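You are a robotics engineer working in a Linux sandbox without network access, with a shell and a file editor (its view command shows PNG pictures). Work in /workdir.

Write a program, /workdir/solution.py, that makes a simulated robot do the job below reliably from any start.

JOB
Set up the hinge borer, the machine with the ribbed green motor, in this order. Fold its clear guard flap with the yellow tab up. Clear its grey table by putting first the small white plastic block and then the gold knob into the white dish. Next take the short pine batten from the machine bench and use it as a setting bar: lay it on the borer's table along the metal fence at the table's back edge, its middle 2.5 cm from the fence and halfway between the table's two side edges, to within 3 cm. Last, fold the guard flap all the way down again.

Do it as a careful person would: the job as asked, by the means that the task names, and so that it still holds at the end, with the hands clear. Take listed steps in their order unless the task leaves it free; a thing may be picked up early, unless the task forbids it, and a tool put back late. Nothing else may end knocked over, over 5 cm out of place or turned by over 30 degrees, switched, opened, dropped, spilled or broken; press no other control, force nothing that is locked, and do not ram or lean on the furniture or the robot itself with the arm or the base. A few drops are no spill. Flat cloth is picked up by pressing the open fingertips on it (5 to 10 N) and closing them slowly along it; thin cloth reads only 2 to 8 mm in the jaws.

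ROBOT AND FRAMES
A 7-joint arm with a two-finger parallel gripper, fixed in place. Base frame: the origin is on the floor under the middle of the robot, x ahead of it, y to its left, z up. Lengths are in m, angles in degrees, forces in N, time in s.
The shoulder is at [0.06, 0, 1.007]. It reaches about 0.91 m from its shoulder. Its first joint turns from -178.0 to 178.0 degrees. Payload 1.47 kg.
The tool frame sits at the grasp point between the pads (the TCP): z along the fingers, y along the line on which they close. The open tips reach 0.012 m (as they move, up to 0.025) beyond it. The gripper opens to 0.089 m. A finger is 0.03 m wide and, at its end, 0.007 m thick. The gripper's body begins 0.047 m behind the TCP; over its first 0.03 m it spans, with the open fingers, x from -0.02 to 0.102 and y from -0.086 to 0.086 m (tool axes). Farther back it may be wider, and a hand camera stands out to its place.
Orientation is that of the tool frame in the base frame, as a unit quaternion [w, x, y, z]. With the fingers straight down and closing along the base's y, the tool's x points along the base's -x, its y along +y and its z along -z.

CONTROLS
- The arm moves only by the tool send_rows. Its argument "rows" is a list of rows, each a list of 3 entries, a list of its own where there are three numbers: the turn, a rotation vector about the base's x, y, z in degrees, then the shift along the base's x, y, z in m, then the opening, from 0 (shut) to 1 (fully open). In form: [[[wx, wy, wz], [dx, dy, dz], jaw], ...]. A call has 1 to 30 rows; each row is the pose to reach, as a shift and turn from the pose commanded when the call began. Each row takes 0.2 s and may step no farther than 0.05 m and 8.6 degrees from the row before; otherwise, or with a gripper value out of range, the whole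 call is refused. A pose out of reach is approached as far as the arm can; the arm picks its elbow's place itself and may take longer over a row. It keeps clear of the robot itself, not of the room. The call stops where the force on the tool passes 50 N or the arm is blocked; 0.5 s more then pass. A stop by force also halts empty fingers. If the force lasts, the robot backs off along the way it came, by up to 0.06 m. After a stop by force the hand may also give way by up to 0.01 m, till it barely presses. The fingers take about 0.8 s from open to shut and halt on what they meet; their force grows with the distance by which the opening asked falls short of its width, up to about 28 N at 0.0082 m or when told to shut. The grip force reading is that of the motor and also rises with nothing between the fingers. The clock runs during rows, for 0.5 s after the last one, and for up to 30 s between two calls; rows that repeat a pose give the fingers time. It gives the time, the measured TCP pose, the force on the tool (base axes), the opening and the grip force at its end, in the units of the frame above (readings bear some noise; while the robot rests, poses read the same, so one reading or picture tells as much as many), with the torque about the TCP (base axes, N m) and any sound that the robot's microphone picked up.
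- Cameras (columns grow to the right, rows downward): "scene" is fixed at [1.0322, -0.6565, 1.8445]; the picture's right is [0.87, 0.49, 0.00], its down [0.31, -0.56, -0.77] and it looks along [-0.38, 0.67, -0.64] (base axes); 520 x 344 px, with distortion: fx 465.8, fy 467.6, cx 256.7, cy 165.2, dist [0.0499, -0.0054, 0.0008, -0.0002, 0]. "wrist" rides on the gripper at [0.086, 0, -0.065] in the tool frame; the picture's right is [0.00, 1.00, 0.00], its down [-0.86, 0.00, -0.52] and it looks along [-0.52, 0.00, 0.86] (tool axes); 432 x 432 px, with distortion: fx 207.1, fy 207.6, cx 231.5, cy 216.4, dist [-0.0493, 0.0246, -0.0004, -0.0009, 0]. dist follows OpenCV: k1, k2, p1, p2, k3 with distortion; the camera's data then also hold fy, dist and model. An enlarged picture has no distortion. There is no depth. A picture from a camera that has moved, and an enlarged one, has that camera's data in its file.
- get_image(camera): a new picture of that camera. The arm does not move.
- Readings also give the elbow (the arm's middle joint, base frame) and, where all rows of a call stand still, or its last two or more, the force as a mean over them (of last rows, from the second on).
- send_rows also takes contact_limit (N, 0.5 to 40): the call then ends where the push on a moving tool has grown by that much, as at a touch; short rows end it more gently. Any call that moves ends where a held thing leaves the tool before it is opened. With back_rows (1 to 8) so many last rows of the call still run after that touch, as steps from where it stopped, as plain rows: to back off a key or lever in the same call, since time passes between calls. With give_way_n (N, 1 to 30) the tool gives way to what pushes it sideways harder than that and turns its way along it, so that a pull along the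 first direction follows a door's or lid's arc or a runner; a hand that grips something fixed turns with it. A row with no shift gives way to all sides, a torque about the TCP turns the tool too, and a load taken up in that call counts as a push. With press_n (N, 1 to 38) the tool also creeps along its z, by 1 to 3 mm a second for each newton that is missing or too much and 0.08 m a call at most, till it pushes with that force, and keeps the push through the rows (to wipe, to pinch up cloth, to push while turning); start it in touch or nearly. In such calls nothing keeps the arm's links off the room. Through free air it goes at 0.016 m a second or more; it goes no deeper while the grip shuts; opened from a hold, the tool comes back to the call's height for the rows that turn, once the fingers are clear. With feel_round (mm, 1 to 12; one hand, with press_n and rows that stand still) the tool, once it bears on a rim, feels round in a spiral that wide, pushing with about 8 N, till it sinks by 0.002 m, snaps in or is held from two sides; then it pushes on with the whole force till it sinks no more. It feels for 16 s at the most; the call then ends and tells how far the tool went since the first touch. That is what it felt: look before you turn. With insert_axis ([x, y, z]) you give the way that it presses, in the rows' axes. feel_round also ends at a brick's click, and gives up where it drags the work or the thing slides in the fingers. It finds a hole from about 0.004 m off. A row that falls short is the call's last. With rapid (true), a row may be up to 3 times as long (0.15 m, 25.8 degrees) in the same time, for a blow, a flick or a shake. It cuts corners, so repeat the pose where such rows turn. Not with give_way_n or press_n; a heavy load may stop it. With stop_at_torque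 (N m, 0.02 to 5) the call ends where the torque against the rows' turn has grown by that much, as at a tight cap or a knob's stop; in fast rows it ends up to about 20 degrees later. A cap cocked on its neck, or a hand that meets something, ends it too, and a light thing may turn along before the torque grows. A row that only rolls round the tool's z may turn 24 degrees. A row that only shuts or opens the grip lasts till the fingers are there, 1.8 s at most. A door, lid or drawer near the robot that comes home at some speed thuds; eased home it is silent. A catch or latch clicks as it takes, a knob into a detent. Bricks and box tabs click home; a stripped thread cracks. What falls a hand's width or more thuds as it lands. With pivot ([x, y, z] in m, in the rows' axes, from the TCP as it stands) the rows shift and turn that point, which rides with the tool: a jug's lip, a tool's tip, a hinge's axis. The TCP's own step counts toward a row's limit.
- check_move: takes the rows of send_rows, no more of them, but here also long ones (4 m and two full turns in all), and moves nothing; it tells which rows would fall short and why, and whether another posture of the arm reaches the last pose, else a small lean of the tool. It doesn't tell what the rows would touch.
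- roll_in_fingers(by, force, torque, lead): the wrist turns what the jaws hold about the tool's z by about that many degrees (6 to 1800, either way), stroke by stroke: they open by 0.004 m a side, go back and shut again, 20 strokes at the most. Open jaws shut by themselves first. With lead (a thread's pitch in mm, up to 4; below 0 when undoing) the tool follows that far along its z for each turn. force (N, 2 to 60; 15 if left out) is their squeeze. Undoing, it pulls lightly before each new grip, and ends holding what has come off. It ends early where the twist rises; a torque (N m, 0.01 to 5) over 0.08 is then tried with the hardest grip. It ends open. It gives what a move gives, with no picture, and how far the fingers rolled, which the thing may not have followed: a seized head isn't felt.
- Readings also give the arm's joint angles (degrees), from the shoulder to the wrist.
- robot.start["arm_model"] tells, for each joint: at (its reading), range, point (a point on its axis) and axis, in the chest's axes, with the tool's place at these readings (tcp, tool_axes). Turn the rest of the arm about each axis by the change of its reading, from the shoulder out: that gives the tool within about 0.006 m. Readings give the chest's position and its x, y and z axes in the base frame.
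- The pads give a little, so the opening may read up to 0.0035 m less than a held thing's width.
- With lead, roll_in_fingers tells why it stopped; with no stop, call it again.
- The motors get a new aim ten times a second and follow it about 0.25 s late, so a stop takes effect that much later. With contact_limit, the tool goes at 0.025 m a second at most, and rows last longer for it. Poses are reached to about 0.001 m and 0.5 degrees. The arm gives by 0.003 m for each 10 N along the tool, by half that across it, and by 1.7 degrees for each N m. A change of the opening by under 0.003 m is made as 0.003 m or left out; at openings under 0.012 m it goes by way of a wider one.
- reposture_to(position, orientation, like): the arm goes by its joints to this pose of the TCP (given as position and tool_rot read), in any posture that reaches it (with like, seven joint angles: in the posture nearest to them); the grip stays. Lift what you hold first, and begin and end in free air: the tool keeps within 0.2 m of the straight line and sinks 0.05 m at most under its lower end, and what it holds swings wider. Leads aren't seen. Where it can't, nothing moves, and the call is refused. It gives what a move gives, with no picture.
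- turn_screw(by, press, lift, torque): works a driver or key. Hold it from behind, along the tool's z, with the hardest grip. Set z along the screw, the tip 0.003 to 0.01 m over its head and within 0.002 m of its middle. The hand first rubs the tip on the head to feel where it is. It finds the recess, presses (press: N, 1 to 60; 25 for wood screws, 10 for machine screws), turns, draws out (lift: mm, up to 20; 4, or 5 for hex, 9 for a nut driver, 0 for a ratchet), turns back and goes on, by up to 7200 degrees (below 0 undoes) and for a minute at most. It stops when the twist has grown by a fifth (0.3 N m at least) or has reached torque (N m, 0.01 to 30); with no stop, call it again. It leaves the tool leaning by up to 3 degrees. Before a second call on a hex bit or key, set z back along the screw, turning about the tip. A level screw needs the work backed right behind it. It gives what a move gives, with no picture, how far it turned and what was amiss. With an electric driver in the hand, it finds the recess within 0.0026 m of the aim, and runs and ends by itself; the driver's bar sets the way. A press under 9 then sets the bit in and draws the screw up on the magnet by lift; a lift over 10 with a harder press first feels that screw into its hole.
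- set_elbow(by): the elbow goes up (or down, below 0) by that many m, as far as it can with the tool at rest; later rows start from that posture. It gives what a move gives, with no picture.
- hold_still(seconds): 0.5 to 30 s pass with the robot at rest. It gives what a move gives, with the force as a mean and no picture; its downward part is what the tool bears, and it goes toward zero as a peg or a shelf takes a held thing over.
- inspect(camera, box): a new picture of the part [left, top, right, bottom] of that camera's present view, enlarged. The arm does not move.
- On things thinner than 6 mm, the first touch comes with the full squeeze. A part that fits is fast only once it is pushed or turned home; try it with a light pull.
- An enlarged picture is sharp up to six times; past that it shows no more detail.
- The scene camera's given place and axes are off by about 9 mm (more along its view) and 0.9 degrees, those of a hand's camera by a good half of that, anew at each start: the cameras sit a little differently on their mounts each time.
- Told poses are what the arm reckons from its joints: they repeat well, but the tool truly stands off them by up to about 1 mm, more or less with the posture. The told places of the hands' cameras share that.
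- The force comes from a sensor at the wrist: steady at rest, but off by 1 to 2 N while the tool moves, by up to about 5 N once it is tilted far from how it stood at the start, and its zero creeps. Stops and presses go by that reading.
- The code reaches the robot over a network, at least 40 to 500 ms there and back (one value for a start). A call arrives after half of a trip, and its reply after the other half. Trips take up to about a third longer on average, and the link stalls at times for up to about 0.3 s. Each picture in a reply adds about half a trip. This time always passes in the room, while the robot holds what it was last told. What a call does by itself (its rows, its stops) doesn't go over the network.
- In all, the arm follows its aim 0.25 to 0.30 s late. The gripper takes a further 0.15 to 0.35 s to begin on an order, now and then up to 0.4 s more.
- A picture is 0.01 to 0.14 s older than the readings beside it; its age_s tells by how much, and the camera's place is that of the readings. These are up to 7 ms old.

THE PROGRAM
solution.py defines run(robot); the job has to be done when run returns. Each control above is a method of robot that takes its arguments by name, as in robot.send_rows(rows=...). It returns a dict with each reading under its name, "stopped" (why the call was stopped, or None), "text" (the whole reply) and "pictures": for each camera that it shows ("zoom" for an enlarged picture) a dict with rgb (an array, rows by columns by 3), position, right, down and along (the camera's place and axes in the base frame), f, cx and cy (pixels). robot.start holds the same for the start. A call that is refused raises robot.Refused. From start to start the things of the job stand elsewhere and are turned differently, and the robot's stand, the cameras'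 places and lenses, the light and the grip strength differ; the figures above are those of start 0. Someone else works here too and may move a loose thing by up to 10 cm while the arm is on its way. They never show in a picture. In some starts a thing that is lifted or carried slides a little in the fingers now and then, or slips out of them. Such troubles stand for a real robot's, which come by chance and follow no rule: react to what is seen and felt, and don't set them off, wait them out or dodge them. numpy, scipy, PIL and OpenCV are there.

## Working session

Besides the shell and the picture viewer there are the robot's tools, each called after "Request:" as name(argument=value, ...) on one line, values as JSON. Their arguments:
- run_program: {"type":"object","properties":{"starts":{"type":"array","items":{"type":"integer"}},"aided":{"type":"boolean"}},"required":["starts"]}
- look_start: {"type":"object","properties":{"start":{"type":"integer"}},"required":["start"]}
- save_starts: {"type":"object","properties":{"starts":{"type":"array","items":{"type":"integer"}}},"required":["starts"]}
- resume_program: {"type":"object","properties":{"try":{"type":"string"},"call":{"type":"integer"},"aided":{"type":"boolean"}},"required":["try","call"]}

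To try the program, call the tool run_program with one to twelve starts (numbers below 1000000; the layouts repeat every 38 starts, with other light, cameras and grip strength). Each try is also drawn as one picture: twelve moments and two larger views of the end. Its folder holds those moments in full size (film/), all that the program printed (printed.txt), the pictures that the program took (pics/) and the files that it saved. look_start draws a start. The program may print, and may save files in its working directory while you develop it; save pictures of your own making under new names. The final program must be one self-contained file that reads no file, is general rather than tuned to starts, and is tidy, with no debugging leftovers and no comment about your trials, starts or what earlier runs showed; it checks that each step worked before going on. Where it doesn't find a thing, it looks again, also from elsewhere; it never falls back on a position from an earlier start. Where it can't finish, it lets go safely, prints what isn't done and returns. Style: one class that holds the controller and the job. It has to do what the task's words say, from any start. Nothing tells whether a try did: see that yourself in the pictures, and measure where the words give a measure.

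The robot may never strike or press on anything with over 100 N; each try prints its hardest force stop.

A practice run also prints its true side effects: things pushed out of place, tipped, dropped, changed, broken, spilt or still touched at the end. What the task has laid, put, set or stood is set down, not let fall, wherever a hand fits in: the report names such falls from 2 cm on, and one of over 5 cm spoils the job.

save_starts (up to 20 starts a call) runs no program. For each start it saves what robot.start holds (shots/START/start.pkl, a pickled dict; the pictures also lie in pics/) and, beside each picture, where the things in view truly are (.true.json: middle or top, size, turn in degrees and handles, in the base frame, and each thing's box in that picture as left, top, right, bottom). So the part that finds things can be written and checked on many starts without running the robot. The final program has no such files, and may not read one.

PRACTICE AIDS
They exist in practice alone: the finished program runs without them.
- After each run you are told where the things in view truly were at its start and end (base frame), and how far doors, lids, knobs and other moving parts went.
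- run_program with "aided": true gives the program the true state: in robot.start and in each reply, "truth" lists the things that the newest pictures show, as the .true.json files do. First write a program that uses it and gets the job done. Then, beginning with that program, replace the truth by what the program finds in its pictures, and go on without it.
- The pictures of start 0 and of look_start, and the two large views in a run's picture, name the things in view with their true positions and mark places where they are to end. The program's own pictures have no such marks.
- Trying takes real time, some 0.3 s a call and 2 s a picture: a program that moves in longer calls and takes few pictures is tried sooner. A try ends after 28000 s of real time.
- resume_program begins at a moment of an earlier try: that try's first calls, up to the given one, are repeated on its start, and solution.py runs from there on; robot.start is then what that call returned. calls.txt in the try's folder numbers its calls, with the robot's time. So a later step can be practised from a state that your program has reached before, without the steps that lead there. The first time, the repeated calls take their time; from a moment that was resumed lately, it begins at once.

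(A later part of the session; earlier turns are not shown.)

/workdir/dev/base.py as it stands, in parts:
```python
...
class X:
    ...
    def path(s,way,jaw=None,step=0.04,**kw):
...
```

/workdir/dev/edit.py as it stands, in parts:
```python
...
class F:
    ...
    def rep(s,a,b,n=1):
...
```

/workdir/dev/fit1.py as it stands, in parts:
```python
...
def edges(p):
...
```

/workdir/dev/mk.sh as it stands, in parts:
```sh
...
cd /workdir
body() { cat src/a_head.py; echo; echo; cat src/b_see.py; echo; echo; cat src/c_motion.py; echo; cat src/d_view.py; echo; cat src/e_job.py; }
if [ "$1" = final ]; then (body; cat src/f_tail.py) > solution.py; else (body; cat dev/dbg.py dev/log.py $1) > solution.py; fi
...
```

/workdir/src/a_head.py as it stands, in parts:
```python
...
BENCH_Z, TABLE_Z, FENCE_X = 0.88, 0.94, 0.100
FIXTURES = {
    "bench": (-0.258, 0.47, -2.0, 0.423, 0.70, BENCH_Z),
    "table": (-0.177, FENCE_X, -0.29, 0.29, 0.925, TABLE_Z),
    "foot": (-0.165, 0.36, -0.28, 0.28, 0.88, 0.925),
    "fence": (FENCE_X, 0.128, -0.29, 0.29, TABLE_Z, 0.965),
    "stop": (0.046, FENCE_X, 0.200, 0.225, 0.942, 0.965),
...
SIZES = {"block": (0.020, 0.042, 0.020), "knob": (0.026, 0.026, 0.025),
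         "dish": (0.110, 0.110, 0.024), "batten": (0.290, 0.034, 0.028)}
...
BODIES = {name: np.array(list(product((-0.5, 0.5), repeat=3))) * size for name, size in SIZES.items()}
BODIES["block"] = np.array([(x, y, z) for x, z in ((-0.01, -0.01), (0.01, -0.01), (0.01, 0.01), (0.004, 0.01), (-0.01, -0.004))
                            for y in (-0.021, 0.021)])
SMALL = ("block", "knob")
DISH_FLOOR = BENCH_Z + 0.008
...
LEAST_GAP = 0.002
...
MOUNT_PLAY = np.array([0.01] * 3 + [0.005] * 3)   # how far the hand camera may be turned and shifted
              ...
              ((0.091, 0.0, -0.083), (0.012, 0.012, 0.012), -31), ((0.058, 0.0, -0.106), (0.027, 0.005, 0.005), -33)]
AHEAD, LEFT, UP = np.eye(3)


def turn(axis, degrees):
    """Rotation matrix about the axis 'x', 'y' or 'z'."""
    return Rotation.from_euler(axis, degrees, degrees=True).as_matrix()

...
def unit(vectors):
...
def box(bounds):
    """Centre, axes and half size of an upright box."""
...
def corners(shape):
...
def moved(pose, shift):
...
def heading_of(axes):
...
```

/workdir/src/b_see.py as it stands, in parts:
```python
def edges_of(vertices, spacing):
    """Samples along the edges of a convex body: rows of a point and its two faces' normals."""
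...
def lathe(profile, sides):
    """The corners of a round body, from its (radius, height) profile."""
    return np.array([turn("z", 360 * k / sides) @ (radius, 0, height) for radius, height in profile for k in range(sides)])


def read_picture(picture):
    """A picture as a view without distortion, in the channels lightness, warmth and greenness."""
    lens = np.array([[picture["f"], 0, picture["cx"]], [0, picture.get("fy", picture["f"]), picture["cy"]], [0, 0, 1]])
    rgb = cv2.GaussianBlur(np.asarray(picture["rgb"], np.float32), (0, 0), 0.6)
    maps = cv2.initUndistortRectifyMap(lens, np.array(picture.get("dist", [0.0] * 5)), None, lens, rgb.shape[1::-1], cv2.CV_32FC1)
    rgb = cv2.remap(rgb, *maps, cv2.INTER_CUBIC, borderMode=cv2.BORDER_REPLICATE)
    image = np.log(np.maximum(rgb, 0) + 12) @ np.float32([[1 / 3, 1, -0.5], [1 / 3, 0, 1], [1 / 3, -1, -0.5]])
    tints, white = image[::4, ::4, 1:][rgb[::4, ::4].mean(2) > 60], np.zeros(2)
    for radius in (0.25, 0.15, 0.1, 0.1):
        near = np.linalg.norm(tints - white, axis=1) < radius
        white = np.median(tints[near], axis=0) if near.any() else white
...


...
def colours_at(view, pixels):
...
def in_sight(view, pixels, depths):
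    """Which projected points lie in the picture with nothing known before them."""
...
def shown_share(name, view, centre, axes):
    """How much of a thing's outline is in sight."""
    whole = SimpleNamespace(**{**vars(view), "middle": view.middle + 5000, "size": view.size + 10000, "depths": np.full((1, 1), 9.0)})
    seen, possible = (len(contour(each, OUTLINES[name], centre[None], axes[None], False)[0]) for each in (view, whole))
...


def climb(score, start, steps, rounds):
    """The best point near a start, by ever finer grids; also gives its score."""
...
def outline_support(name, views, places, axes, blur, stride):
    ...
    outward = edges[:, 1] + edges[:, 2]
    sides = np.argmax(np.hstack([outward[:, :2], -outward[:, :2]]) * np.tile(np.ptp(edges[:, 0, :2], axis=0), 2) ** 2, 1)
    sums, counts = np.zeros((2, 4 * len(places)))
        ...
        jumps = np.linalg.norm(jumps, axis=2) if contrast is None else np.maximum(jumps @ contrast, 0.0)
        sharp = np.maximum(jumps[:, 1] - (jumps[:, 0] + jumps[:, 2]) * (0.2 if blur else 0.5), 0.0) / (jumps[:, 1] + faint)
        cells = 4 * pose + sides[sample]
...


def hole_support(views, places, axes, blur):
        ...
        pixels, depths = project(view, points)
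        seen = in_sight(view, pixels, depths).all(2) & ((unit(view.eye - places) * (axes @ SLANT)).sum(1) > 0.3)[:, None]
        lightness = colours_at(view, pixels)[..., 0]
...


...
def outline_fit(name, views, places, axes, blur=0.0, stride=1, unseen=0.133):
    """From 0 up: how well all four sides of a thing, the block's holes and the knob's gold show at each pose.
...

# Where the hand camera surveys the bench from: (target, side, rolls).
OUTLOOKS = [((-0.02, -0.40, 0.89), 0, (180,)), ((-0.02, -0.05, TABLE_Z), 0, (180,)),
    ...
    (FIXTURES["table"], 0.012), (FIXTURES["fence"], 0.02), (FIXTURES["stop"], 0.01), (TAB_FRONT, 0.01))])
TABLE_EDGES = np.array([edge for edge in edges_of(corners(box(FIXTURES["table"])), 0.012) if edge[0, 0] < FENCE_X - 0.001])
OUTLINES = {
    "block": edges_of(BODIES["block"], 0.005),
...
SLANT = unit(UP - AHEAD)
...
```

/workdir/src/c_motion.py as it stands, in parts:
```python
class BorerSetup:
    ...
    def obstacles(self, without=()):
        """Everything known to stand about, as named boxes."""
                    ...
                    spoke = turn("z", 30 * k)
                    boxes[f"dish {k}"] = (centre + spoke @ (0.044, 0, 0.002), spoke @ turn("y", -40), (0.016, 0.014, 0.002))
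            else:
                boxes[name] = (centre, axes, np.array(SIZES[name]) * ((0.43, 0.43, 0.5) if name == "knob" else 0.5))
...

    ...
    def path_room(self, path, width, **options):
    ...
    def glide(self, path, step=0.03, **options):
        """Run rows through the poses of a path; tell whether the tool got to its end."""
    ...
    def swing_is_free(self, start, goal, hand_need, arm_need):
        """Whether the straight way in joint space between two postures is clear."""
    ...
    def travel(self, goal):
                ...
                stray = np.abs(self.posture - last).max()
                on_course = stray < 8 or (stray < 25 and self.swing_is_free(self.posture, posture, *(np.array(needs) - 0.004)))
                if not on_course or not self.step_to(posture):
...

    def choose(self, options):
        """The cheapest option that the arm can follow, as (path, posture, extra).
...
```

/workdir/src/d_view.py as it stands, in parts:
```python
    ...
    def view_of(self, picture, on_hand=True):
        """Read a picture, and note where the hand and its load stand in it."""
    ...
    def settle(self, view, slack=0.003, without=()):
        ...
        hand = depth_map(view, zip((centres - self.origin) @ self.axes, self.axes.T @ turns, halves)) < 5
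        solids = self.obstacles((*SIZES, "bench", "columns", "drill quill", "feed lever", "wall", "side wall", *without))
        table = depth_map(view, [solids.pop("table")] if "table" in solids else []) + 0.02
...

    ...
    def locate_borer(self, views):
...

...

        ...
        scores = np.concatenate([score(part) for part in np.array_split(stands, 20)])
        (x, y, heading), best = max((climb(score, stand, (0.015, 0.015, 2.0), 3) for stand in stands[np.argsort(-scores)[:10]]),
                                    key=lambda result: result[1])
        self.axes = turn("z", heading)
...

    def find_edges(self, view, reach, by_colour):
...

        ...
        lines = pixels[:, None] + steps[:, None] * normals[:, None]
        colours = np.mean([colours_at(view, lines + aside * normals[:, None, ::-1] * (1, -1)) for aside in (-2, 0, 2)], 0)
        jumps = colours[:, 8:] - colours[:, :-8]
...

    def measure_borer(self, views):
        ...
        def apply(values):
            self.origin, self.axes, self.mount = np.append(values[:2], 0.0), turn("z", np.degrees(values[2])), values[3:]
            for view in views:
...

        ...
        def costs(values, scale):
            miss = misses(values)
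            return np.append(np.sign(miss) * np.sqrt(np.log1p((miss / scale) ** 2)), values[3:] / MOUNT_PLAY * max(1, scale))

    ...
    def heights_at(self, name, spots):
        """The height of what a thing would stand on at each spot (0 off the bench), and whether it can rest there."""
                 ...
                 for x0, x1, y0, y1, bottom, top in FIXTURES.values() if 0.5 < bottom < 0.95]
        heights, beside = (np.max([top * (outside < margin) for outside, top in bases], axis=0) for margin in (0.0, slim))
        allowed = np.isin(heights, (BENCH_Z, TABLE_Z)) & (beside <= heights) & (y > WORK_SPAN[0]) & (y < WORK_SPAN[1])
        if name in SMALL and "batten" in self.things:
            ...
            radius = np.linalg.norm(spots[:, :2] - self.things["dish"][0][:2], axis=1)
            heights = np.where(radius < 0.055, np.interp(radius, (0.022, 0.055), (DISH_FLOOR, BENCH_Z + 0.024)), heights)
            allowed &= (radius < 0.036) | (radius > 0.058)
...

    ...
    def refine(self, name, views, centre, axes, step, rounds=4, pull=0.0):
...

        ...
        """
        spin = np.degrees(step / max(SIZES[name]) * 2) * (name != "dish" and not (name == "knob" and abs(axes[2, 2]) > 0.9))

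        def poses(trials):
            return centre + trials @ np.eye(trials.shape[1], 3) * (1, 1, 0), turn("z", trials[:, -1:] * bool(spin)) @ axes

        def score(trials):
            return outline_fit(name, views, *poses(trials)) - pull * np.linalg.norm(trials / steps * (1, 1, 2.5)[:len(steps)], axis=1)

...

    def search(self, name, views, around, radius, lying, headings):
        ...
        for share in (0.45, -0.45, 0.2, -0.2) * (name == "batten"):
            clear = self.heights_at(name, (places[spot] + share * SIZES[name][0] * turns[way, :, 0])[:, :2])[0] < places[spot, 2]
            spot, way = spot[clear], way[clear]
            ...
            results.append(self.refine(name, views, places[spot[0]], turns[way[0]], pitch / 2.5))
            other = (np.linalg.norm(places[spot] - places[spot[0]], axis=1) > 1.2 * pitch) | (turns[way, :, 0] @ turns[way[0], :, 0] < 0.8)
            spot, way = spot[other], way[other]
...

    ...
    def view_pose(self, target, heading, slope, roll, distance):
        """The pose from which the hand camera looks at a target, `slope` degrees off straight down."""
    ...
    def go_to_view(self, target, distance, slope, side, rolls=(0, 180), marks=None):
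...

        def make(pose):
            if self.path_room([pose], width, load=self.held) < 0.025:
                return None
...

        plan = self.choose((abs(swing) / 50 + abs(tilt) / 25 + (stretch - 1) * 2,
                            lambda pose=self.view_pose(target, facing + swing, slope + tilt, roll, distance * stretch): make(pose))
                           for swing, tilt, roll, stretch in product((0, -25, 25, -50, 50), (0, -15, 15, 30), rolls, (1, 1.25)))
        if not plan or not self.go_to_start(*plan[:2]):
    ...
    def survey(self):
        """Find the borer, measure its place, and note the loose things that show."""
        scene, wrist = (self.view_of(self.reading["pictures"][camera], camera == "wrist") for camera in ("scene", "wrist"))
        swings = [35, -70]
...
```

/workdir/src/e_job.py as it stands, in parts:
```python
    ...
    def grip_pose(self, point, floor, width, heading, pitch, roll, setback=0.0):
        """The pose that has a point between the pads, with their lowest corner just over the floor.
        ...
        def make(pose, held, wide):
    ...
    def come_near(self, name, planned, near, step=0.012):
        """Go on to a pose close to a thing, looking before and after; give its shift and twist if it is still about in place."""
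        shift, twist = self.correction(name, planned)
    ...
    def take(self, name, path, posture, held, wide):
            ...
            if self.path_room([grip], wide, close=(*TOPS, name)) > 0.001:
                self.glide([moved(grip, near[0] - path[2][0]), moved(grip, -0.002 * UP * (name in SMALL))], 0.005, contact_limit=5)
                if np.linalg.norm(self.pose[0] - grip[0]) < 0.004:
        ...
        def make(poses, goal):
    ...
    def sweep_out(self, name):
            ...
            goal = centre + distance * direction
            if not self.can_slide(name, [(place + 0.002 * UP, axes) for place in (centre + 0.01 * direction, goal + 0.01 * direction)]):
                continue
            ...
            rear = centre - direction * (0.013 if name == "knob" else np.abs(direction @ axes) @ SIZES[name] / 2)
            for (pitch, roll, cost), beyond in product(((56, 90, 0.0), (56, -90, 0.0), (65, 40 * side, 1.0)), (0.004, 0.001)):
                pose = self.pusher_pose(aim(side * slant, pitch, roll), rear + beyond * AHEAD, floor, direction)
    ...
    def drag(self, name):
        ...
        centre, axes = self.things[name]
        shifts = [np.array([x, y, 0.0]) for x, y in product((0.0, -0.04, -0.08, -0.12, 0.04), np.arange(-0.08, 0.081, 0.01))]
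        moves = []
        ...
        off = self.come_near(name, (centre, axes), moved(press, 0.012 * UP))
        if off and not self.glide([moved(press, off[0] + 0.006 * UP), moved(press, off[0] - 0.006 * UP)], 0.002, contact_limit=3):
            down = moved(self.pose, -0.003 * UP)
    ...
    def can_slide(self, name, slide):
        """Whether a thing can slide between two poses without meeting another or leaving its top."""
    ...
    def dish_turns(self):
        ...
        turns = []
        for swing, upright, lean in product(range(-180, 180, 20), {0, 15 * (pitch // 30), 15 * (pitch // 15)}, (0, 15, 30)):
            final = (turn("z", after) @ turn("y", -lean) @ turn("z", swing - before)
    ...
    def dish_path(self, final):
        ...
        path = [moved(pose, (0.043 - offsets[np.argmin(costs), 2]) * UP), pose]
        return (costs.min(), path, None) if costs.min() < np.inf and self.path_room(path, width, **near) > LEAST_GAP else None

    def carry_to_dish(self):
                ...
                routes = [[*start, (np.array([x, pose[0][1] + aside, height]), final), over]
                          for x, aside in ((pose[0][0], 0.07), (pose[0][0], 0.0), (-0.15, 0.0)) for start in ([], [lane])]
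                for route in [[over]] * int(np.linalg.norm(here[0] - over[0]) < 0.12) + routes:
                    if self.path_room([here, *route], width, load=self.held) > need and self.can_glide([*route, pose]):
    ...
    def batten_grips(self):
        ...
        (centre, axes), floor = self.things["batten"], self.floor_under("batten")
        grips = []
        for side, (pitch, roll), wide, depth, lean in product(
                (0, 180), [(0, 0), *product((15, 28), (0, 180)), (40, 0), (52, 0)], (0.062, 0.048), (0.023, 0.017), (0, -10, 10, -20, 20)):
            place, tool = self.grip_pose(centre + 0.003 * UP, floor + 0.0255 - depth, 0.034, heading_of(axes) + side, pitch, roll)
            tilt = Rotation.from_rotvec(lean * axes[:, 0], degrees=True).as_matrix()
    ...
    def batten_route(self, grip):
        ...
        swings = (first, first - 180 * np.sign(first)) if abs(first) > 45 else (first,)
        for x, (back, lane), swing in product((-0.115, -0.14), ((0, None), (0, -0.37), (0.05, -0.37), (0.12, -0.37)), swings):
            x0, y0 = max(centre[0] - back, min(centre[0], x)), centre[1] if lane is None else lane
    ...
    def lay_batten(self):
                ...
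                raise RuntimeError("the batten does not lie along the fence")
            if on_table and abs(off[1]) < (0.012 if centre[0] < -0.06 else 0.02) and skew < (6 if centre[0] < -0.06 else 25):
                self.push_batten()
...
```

```bash
cd /workdir && cat > /tmp/tidy1.py <<'E'
import sys; sys.path.insert(0,'dev')
from edit import F
with F('src/a_head.py') as f:
    f.rep('''BODIES["block"] = np.array([(x, y, z) for x, z in ((-0.01, -0.01), (0.01, -0.01), (0.01, 0.01), (0.004, 0.01), (-0.01, -0.004))
                            for y in (-0.021, 0.021)])''',
'''WEDGE = ((-0.01, -0.01), (0.01, -0.01), (0.01, 0.01), (0.004, 0.01), (-0.01, -0.004))
BODIES["block"] = np.array([(x, y, z) for x, z in WEDGE for y in (-0.021, 0.021)])''')
    f.rep('''AHEAD, LEFT, UP = np.eye(3)


def turn''','''AHEAD, LEFT, UP = np.eye(3)


# ---- Geometry ----

def turn''')
    f.s=f.s.rstrip('\n')+'\n'
with F('src/b_see.py') as f:
    f.s='# ---- Pictures ----\n\n'+f.s
    f.rep('''    return np.array([turn("z", 360 * k / sides) @ (radius, 0, height) for radius, height in profile for k in range(sides)])''',
'''    return np.array([turn("z", 360 * k / sides) @ (radius, 0, height)
                     for radius, height in profile for k in range(sides)])''')
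    f.rep('''    maps = cv2.initUndistortRectifyMap(lens, np.array(picture.get("dist", [0.0] * 5)), None, lens, rgb.shape[1::-1], cv2.CV_32FC1)''',
'''    distortion = np.array(picture.get("dist", [0.0] * 5))
    maps = cv2.initUndistortRectifyMap(lens, distortion, None, lens, rgb.shape[1::-1], cv2.CV_32FC1)''')
    f.rep('''    whole = SimpleNamespace(**{**vars(view), "middle": view.middle + 5000, "size": view.size + 10000, "depths": np.full((1, 1), 9.0)})''',
'''    whole = SimpleNamespace(**vars(view))
    whole.middle, whole.size, whole.depths = view.middle + 5000, view.size + 10000, np.full((1, 1), 9.0)''')
    f.rep('''    sides = np.argmax(np.hstack([outward[:, :2], -outward[:, :2]]) * np.tile(np.ptp(edges[:, 0, :2], axis=0), 2) ** 2, 1)''',
'''    extent = np.tile(np.ptp(edges[:, 0, :2], axis=0), 2)
    sides = np.argmax(np.hstack([outward[:, :2], -outward[:, :2]]) * extent ** 2, 1)''')
    f.rep('''        sharp = np.maximum(jumps[:, 1] - (jumps[:, 0] + jumps[:, 2]) * (0.2 if blur else 0.5), 0.0) / (jumps[:, 1] + faint)''',
'''        beside = (jumps[:, 0] + jumps[:, 2]) * (0.2 if blur else 0.5)
        sharp = np.maximum(jumps[:, 1] - beside, 0.0) / (jumps[:, 1] + faint)''')
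    f.rep('''        seen = in_sight(view, pixels, depths).all(2) & ((unit(view.eye - places) * (axes @ SLANT)).sum(1) > 0.3)[:, None]''',
'''        facing = (unit(view.eye - places) * (axes @ SLANT)).sum(1) > 0.3
        seen = in_sight(view, pixels, depths).all(2) & facing[:, None]''')
    f.rep('''TABLE_EDGES = np.array([edge for edge in edges_of(corners(box(FIXTURES["table"])), 0.012) if edge[0, 0] < FENCE_X - 0.001])''',
'''TABLE_EDGES = np.array([edge for edge in edges_of(corners(box(FIXTURES["table"])), 0.012)
                        if edge[0, 0] < FENCE_X - 0.001])''')
    f.rep('''# Where the hand camera surveys the bench from''','''# ---- What is looked for ----
# Where the hand camera surveys the bench from''')
with F('src/c_motion.py') as f:
    f.rep('''                    boxes[f"dish {k}"] = (centre + spoke @ (0.044, 0, 0.002), spoke @ turn("y", -40), (0.016, 0.014, 0.002))''',
'''                    boxes[f"dish {k}"] = (centre + spoke @ (0.044, 0, 0.002), spoke @ turn("y", -40),
                                          (0.016, 0.014, 0.002))''')
    f.rep('''                on_course = stray < 8 or (stray < 25 and self.swing_is_free(self.posture, posture, *(np.array(needs) - 0.004)))''',
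'''                eased = np.array(needs) - 0.004
                on_course = stray < 8 or (stray < 25 and self.swing_is_free(self.posture, posture, *eased))''')
    f.s=f.s.rstrip('\n')+'\n'
with F('src/d_view.py') as f:
    f.rep('''        solids = self.obstacles((*SIZES, "bench", "columns", "drill quill", "feed lever", "wall", "side wall", *without))''',
'''        see_through = ("bench", "columns", "drill quill", "feed lever", "wall", "side wall")
        solids = self.obstacles((*SIZES, *see_through, *without))''')
    f.rep('''        (x, y, heading), best = max((climb(score, stand, (0.015, 0.015, 2.0), 3) for stand in stands[np.argsort(-scores)[:10]]),
                                    key=lambda result: result[1])''',
'''        results = [climb(score, stand, (0.015, 0.015, 2.0), 3) for stand in stands[np.argsort(-scores)[:10]]]
        (x, y, heading), best = max(results, key=lambda result: result[1])''')
    f.rep('''        colours = np.mean([colours_at(view, lines + aside * normals[:, None, ::-1] * (1, -1)) for aside in (-2, 0, 2)], 0)''',
'''        along = normals[:, None, ::-1] * (1, -1)
        colours = np.mean([colours_at(view, lines + aside * along) for aside in (-2, 0, 2)], 0)''')
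    f.rep('''            self.origin, self.axes, self.mount = np.append(values[:2], 0.0), turn("z", np.degrees(values[2])), values[3:]''',
'''            self.origin, self.axes = np.append(values[:2], 0.0), turn("z", np.degrees(values[2]))
            self.mount = values[3:]''')
    f.rep('''            return np.append(np.sign(miss) * np.sqrt(np.log1p((miss / scale) ** 2)), values[3:] / MOUNT_PLAY * max(1, scale))''',
'''            softened = np.sign(miss) * np.sqrt(np.log1p((miss / scale) ** 2))
            return np.append(softened, values[3:] / MOUNT_PLAY * max(1, scale))''')
    f.rep('''        heights, beside = (np.max([top * (outside < margin) for outside, top in bases], axis=0) for margin in (0.0, slim))''',
'''        heights, beside = (np.max([top * (outside < margin) for outside, top in bases], axis=0)
                           for margin in (0.0, slim))''')
    f.rep('''            heights = np.where(radius < 0.055, np.interp(radius, (0.022, 0.055), (DISH_FLOOR, BENCH_Z + 0.024)), heights)''',
'''            hollow = np.interp(radius, (0.022, 0.055), (DISH_FLOOR, BENCH_Z + 0.024))
            heights = np.where(radius < 0.055, hollow, heights)''')
    f.rep('''        spin = np.degrees(step / max(SIZES[name]) * 2) * (name != "dish" and not (name == "knob" and abs(axes[2, 2]) > 0.9))''',
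'''        is_round = name == "dish" or (name == "knob" and abs(axes[2, 2]) > 0.9)
        spin = 0.0 if is_round else np.degrees(step / max(SIZES[name]) * 2)''')
    f.rep('''            return centre + trials @ np.eye(trials.shape[1], 3) * (1, 1, 0), turn("z", trials[:, -1:] * bool(spin)) @ axes''',
'''            shifts = trials @ np.eye(trials.shape[1], 3) * (1, 1, 0)
            return centre + shifts, turn("z", trials[:, -1:] * bool(spin)) @ axes''')
    f.rep('''            return outline_fit(name, views, *poses(trials)) - pull * np.linalg.norm(trials / steps * (1, 1, 2.5)[:len(steps)], axis=1)''',
'''            away = np.linalg.norm(trials / steps * (1, 1, 2.5)[:len(steps)], axis=1)
            return outline_fit(name, views, *poses(trials)) - pull * away''')
    f.rep('''            clear = self.heights_at(name, (places[spot] + share * SIZES[name][0] * turns[way, :, 0])[:, :2])[0] < places[spot, 2]''',
'''            stations = places[spot] + share * SIZES[name][0] * turns[way, :, 0]
            clear = self.heights_at(name, stations[:, :2])[0] < places[spot, 2]''')
    f.rep('''            other = (np.linalg.norm(places[spot] - places[spot[0]], axis=1) > 1.2 * pitch) | (turns[way, :, 0] @ turns[way[0], :, 0] < 0.8)''',
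'''            other = ((np.linalg.norm(places[spot] - places[spot[0]], axis=1) > 1.2 * pitch)
                     | (turns[way, :, 0] @ turns[way[0], :, 0] < 0.8))''')
    f.rep('''        def make(pose):
            if self.path_room([pose], width, load=self.held) < 0.025:''','''        def make(swing, tilt, roll, stretch):
            pose = self.view_pose(target, facing + swing, slope + tilt, roll, distance * stretch)
            if self.path_room([pose], width, load=self.held) < 0.025:''')
    f.rep('''        plan = self.choose((abs(swing) / 50 + abs(tilt) / 25 + (stretch - 1) * 2,
                            lambda pose=self.view_pose(target, facing + swing, slope + tilt, roll, distance * stretch): make(pose))
                           for swing, tilt, roll, stretch in product((0, -25, 25, -50, 50), (0, -15, 15, 30), rolls, (1, 1.25)))''',
'''        ways = product((0, -25, 25, -50, 50), (0, -15, 15, 30), rolls, (1, 1.25))
        plan = self.choose((abs(swing) / 50 + abs(tilt) / 25 + (stretch - 1) * 2,
                            lambda way=(swing, tilt, roll, stretch): make(*way)) for swing, tilt, roll, stretch in ways)''')
    f.rep('''        scene, wrist = (self.view_of(self.reading["pictures"][camera], camera == "wrist") for camera in ("scene", "wrist"))''',
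'''        pictures = self.reading["pictures"]
        scene, wrist = self.view_of(pictures["scene"], on_hand=False), self.view_of(pictures["wrist"])''')
with F('src/e_job.py') as f:
    f.rep('''        """Go on to a pose close to a thing, looking before and after; give its shift and twist if it is still about in place."""''',
'''        """Go on to a pose close to a thing, looking before and after; give its shift and twist, or None if large."""''')
    f.rep('''                self.glide([moved(grip, near[0] - path[2][0]), moved(grip, -0.002 * UP * (name in SMALL))], 0.005, contact_limit=5)''',
'''                way_in = [moved(grip, near[0] - path[2][0]), moved(grip, -0.002 * UP * (name in SMALL))]
                self.glide(way_in, 0.005, contact_limit=5)''')
    f.rep('''            if not self.can_slide(name, [(place + 0.002 * UP, axes) for place in (centre + 0.01 * direction, goal + 0.01 * direction)]):''',
'''            if not self.can_slide(name, [(place + 0.01 * direction + 0.002 * UP, axes) for place in (centre, goal)]):''')
    f.rep('''            for (pitch, roll, cost), beyond in product(((56, 90, 0.0), (56, -90, 0.0), (65, 40 * side, 1.0)), (0.004, 0.001)):''',
'''            hands = ((56, 90, 0.0), (56, -90, 0.0), (65, 40 * side, 1.0))
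            for (pitch, roll, cost), beyond in product(hands, (0.004, 0.001)):''')
    f.rep('''        shifts = [np.array([x, y, 0.0]) for x, y in product((0.0, -0.04, -0.08, -0.12, 0.04), np.arange(-0.08, 0.081, 0.01))]''',
'''        shifts = np.array(list(product((0.0, -0.04, -0.08, -0.12, 0.04), np.arange(-0.08, 0.081, 0.01), [0.0])))''')
    f.rep('''        if off and not self.glide([moved(press, off[0] + 0.006 * UP), moved(press, off[0] - 0.006 * UP)], 0.002, contact_limit=3):''',
'''        if off and not self.glide([moved(press, off[0] + z * UP) for z in (0.006, -0.006)], 0.002, contact_limit=3):''')
    f.rep('''        for swing, upright, lean in product(range(-180, 180, 20), {0, 15 * (pitch // 30), 15 * (pitch // 15)}, (0, 15, 30)):''',
'''        uprights = {0, 15 * (pitch // 30), 15 * (pitch // 15)}
        for swing, upright, lean in product(range(-180, 180, 20), uprights, (0, 15, 30)):''')
    f.rep('''        return (costs.min(), path, None) if costs.min() < np.inf and self.path_room(path, width, **near) > LEAST_GAP else None''',
'''        is_free = costs.min() < np.inf and self.path_room(path, width, **near) > LEAST_GAP
        return (costs.min(), path, None) if is_free else None''')
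    f.rep('''                          for x, aside in ((pose[0][0], 0.07), (pose[0][0], 0.0), (-0.15, 0.0)) for start in ([], [lane])]''',
'''                          for x, aside in ((pose[0][0], 0.07), (pose[0][0], 0.0), (-0.15, 0.0))
                          for start in ([], [lane])]''')
    f.rep('''        grips = []
        for side, (pitch, roll), wide, depth, lean in product(
                (0, 180), [(0, 0), *product((15, 28), (0, 180)), (40, 0), (52, 0)], (0.062, 0.048), (0.023, 0.017), (0, -10, 10, -20, 20)):
            place, tool = self.grip_pose(centre + 0.003 * UP, floor + 0.0255 - depth, 0.034, heading_of(axes) + side, pitch, roll)''',
'''        hands, grips = [(0, 0), *product((15, 28), (0, 180)), (40, 0), (52, 0)], []
        for side, (pitch, roll), wide, depth, lean in product(
                (0, 180), hands, (0.062, 0.048), (0.023, 0.017), (0, -10, 10, -20, 20)):
            place, tool = self.grip_pose(centre + 0.003 * UP, floor + 0.0255 - depth, 0.034,
                                         heading_of(axes) + side, pitch, roll)''')
    f.rep('''        for x, (back, lane), swing in product((-0.115, -0.14), ((0, None), (0, -0.37), (0.05, -0.37), (0.12, -0.37)), swings):''',
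'''        detours = ((0, None), (0, -0.37), (0.05, -0.37), (0.12, -0.37))
        for x, (back, lane), swing in product((-0.115, -0.14), detours, swings):''')
    f.rep('''            if on_table and abs(off[1]) < (0.012 if centre[0] < -0.06 else 0.02) and skew < (6 if centre[0] < -0.06 else 25):''',
'''            most_off, most_skew = (0.012, 6) if centre[0] < -0.06 else (0.02, 25)
            if on_table and abs(off[1]) < most_off and skew < most_skew:''')
E
python3 /tmp/tidy1.py && sh dev/mk.sh final && awk 'length>120 {print FILENAME": "FNR": "$0}' solution.py; grep -n -B3 -A3 '^# ---- Pictures' solution.py; grep -n "go_to_view\|view_pose" dev/*.py | head
```

```text
1698 solution.py
233-    return boxes
234-
235-
236:# ---- Pictures ----
237-
238-def edges_of(vertices, spacing):
239-    """Samples along the edges of a convex body: rows of a point and its two faces' normals."""
dev/aid.py:15:            self.robot.out('VIEW', self.go_to_view(np.array(target), 0.36, 25, side, rolls), desc(self.pose)); self.snap(); self.margin = 0.01
dev/aid.py:22:        if name == 'batten' or name not in self.last_seen: self.go_to_view(self.last_seen.get(name, self.things[name][0]), 0.3)
dev/fake.py:46:        if not s.go_to_view(s.things[n][0],.28,15,0,marks=m): s.robot.log.append('NOVIEW-'+n)
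dev/log.py:42:    def go_to_view(self, *a, **k):
dev/log.py:43:        r = super().go_to_view(*a, **k); self.say('VIEW', r, desc(self.pose), key=None if r else 'NOVIEW'); return r
```

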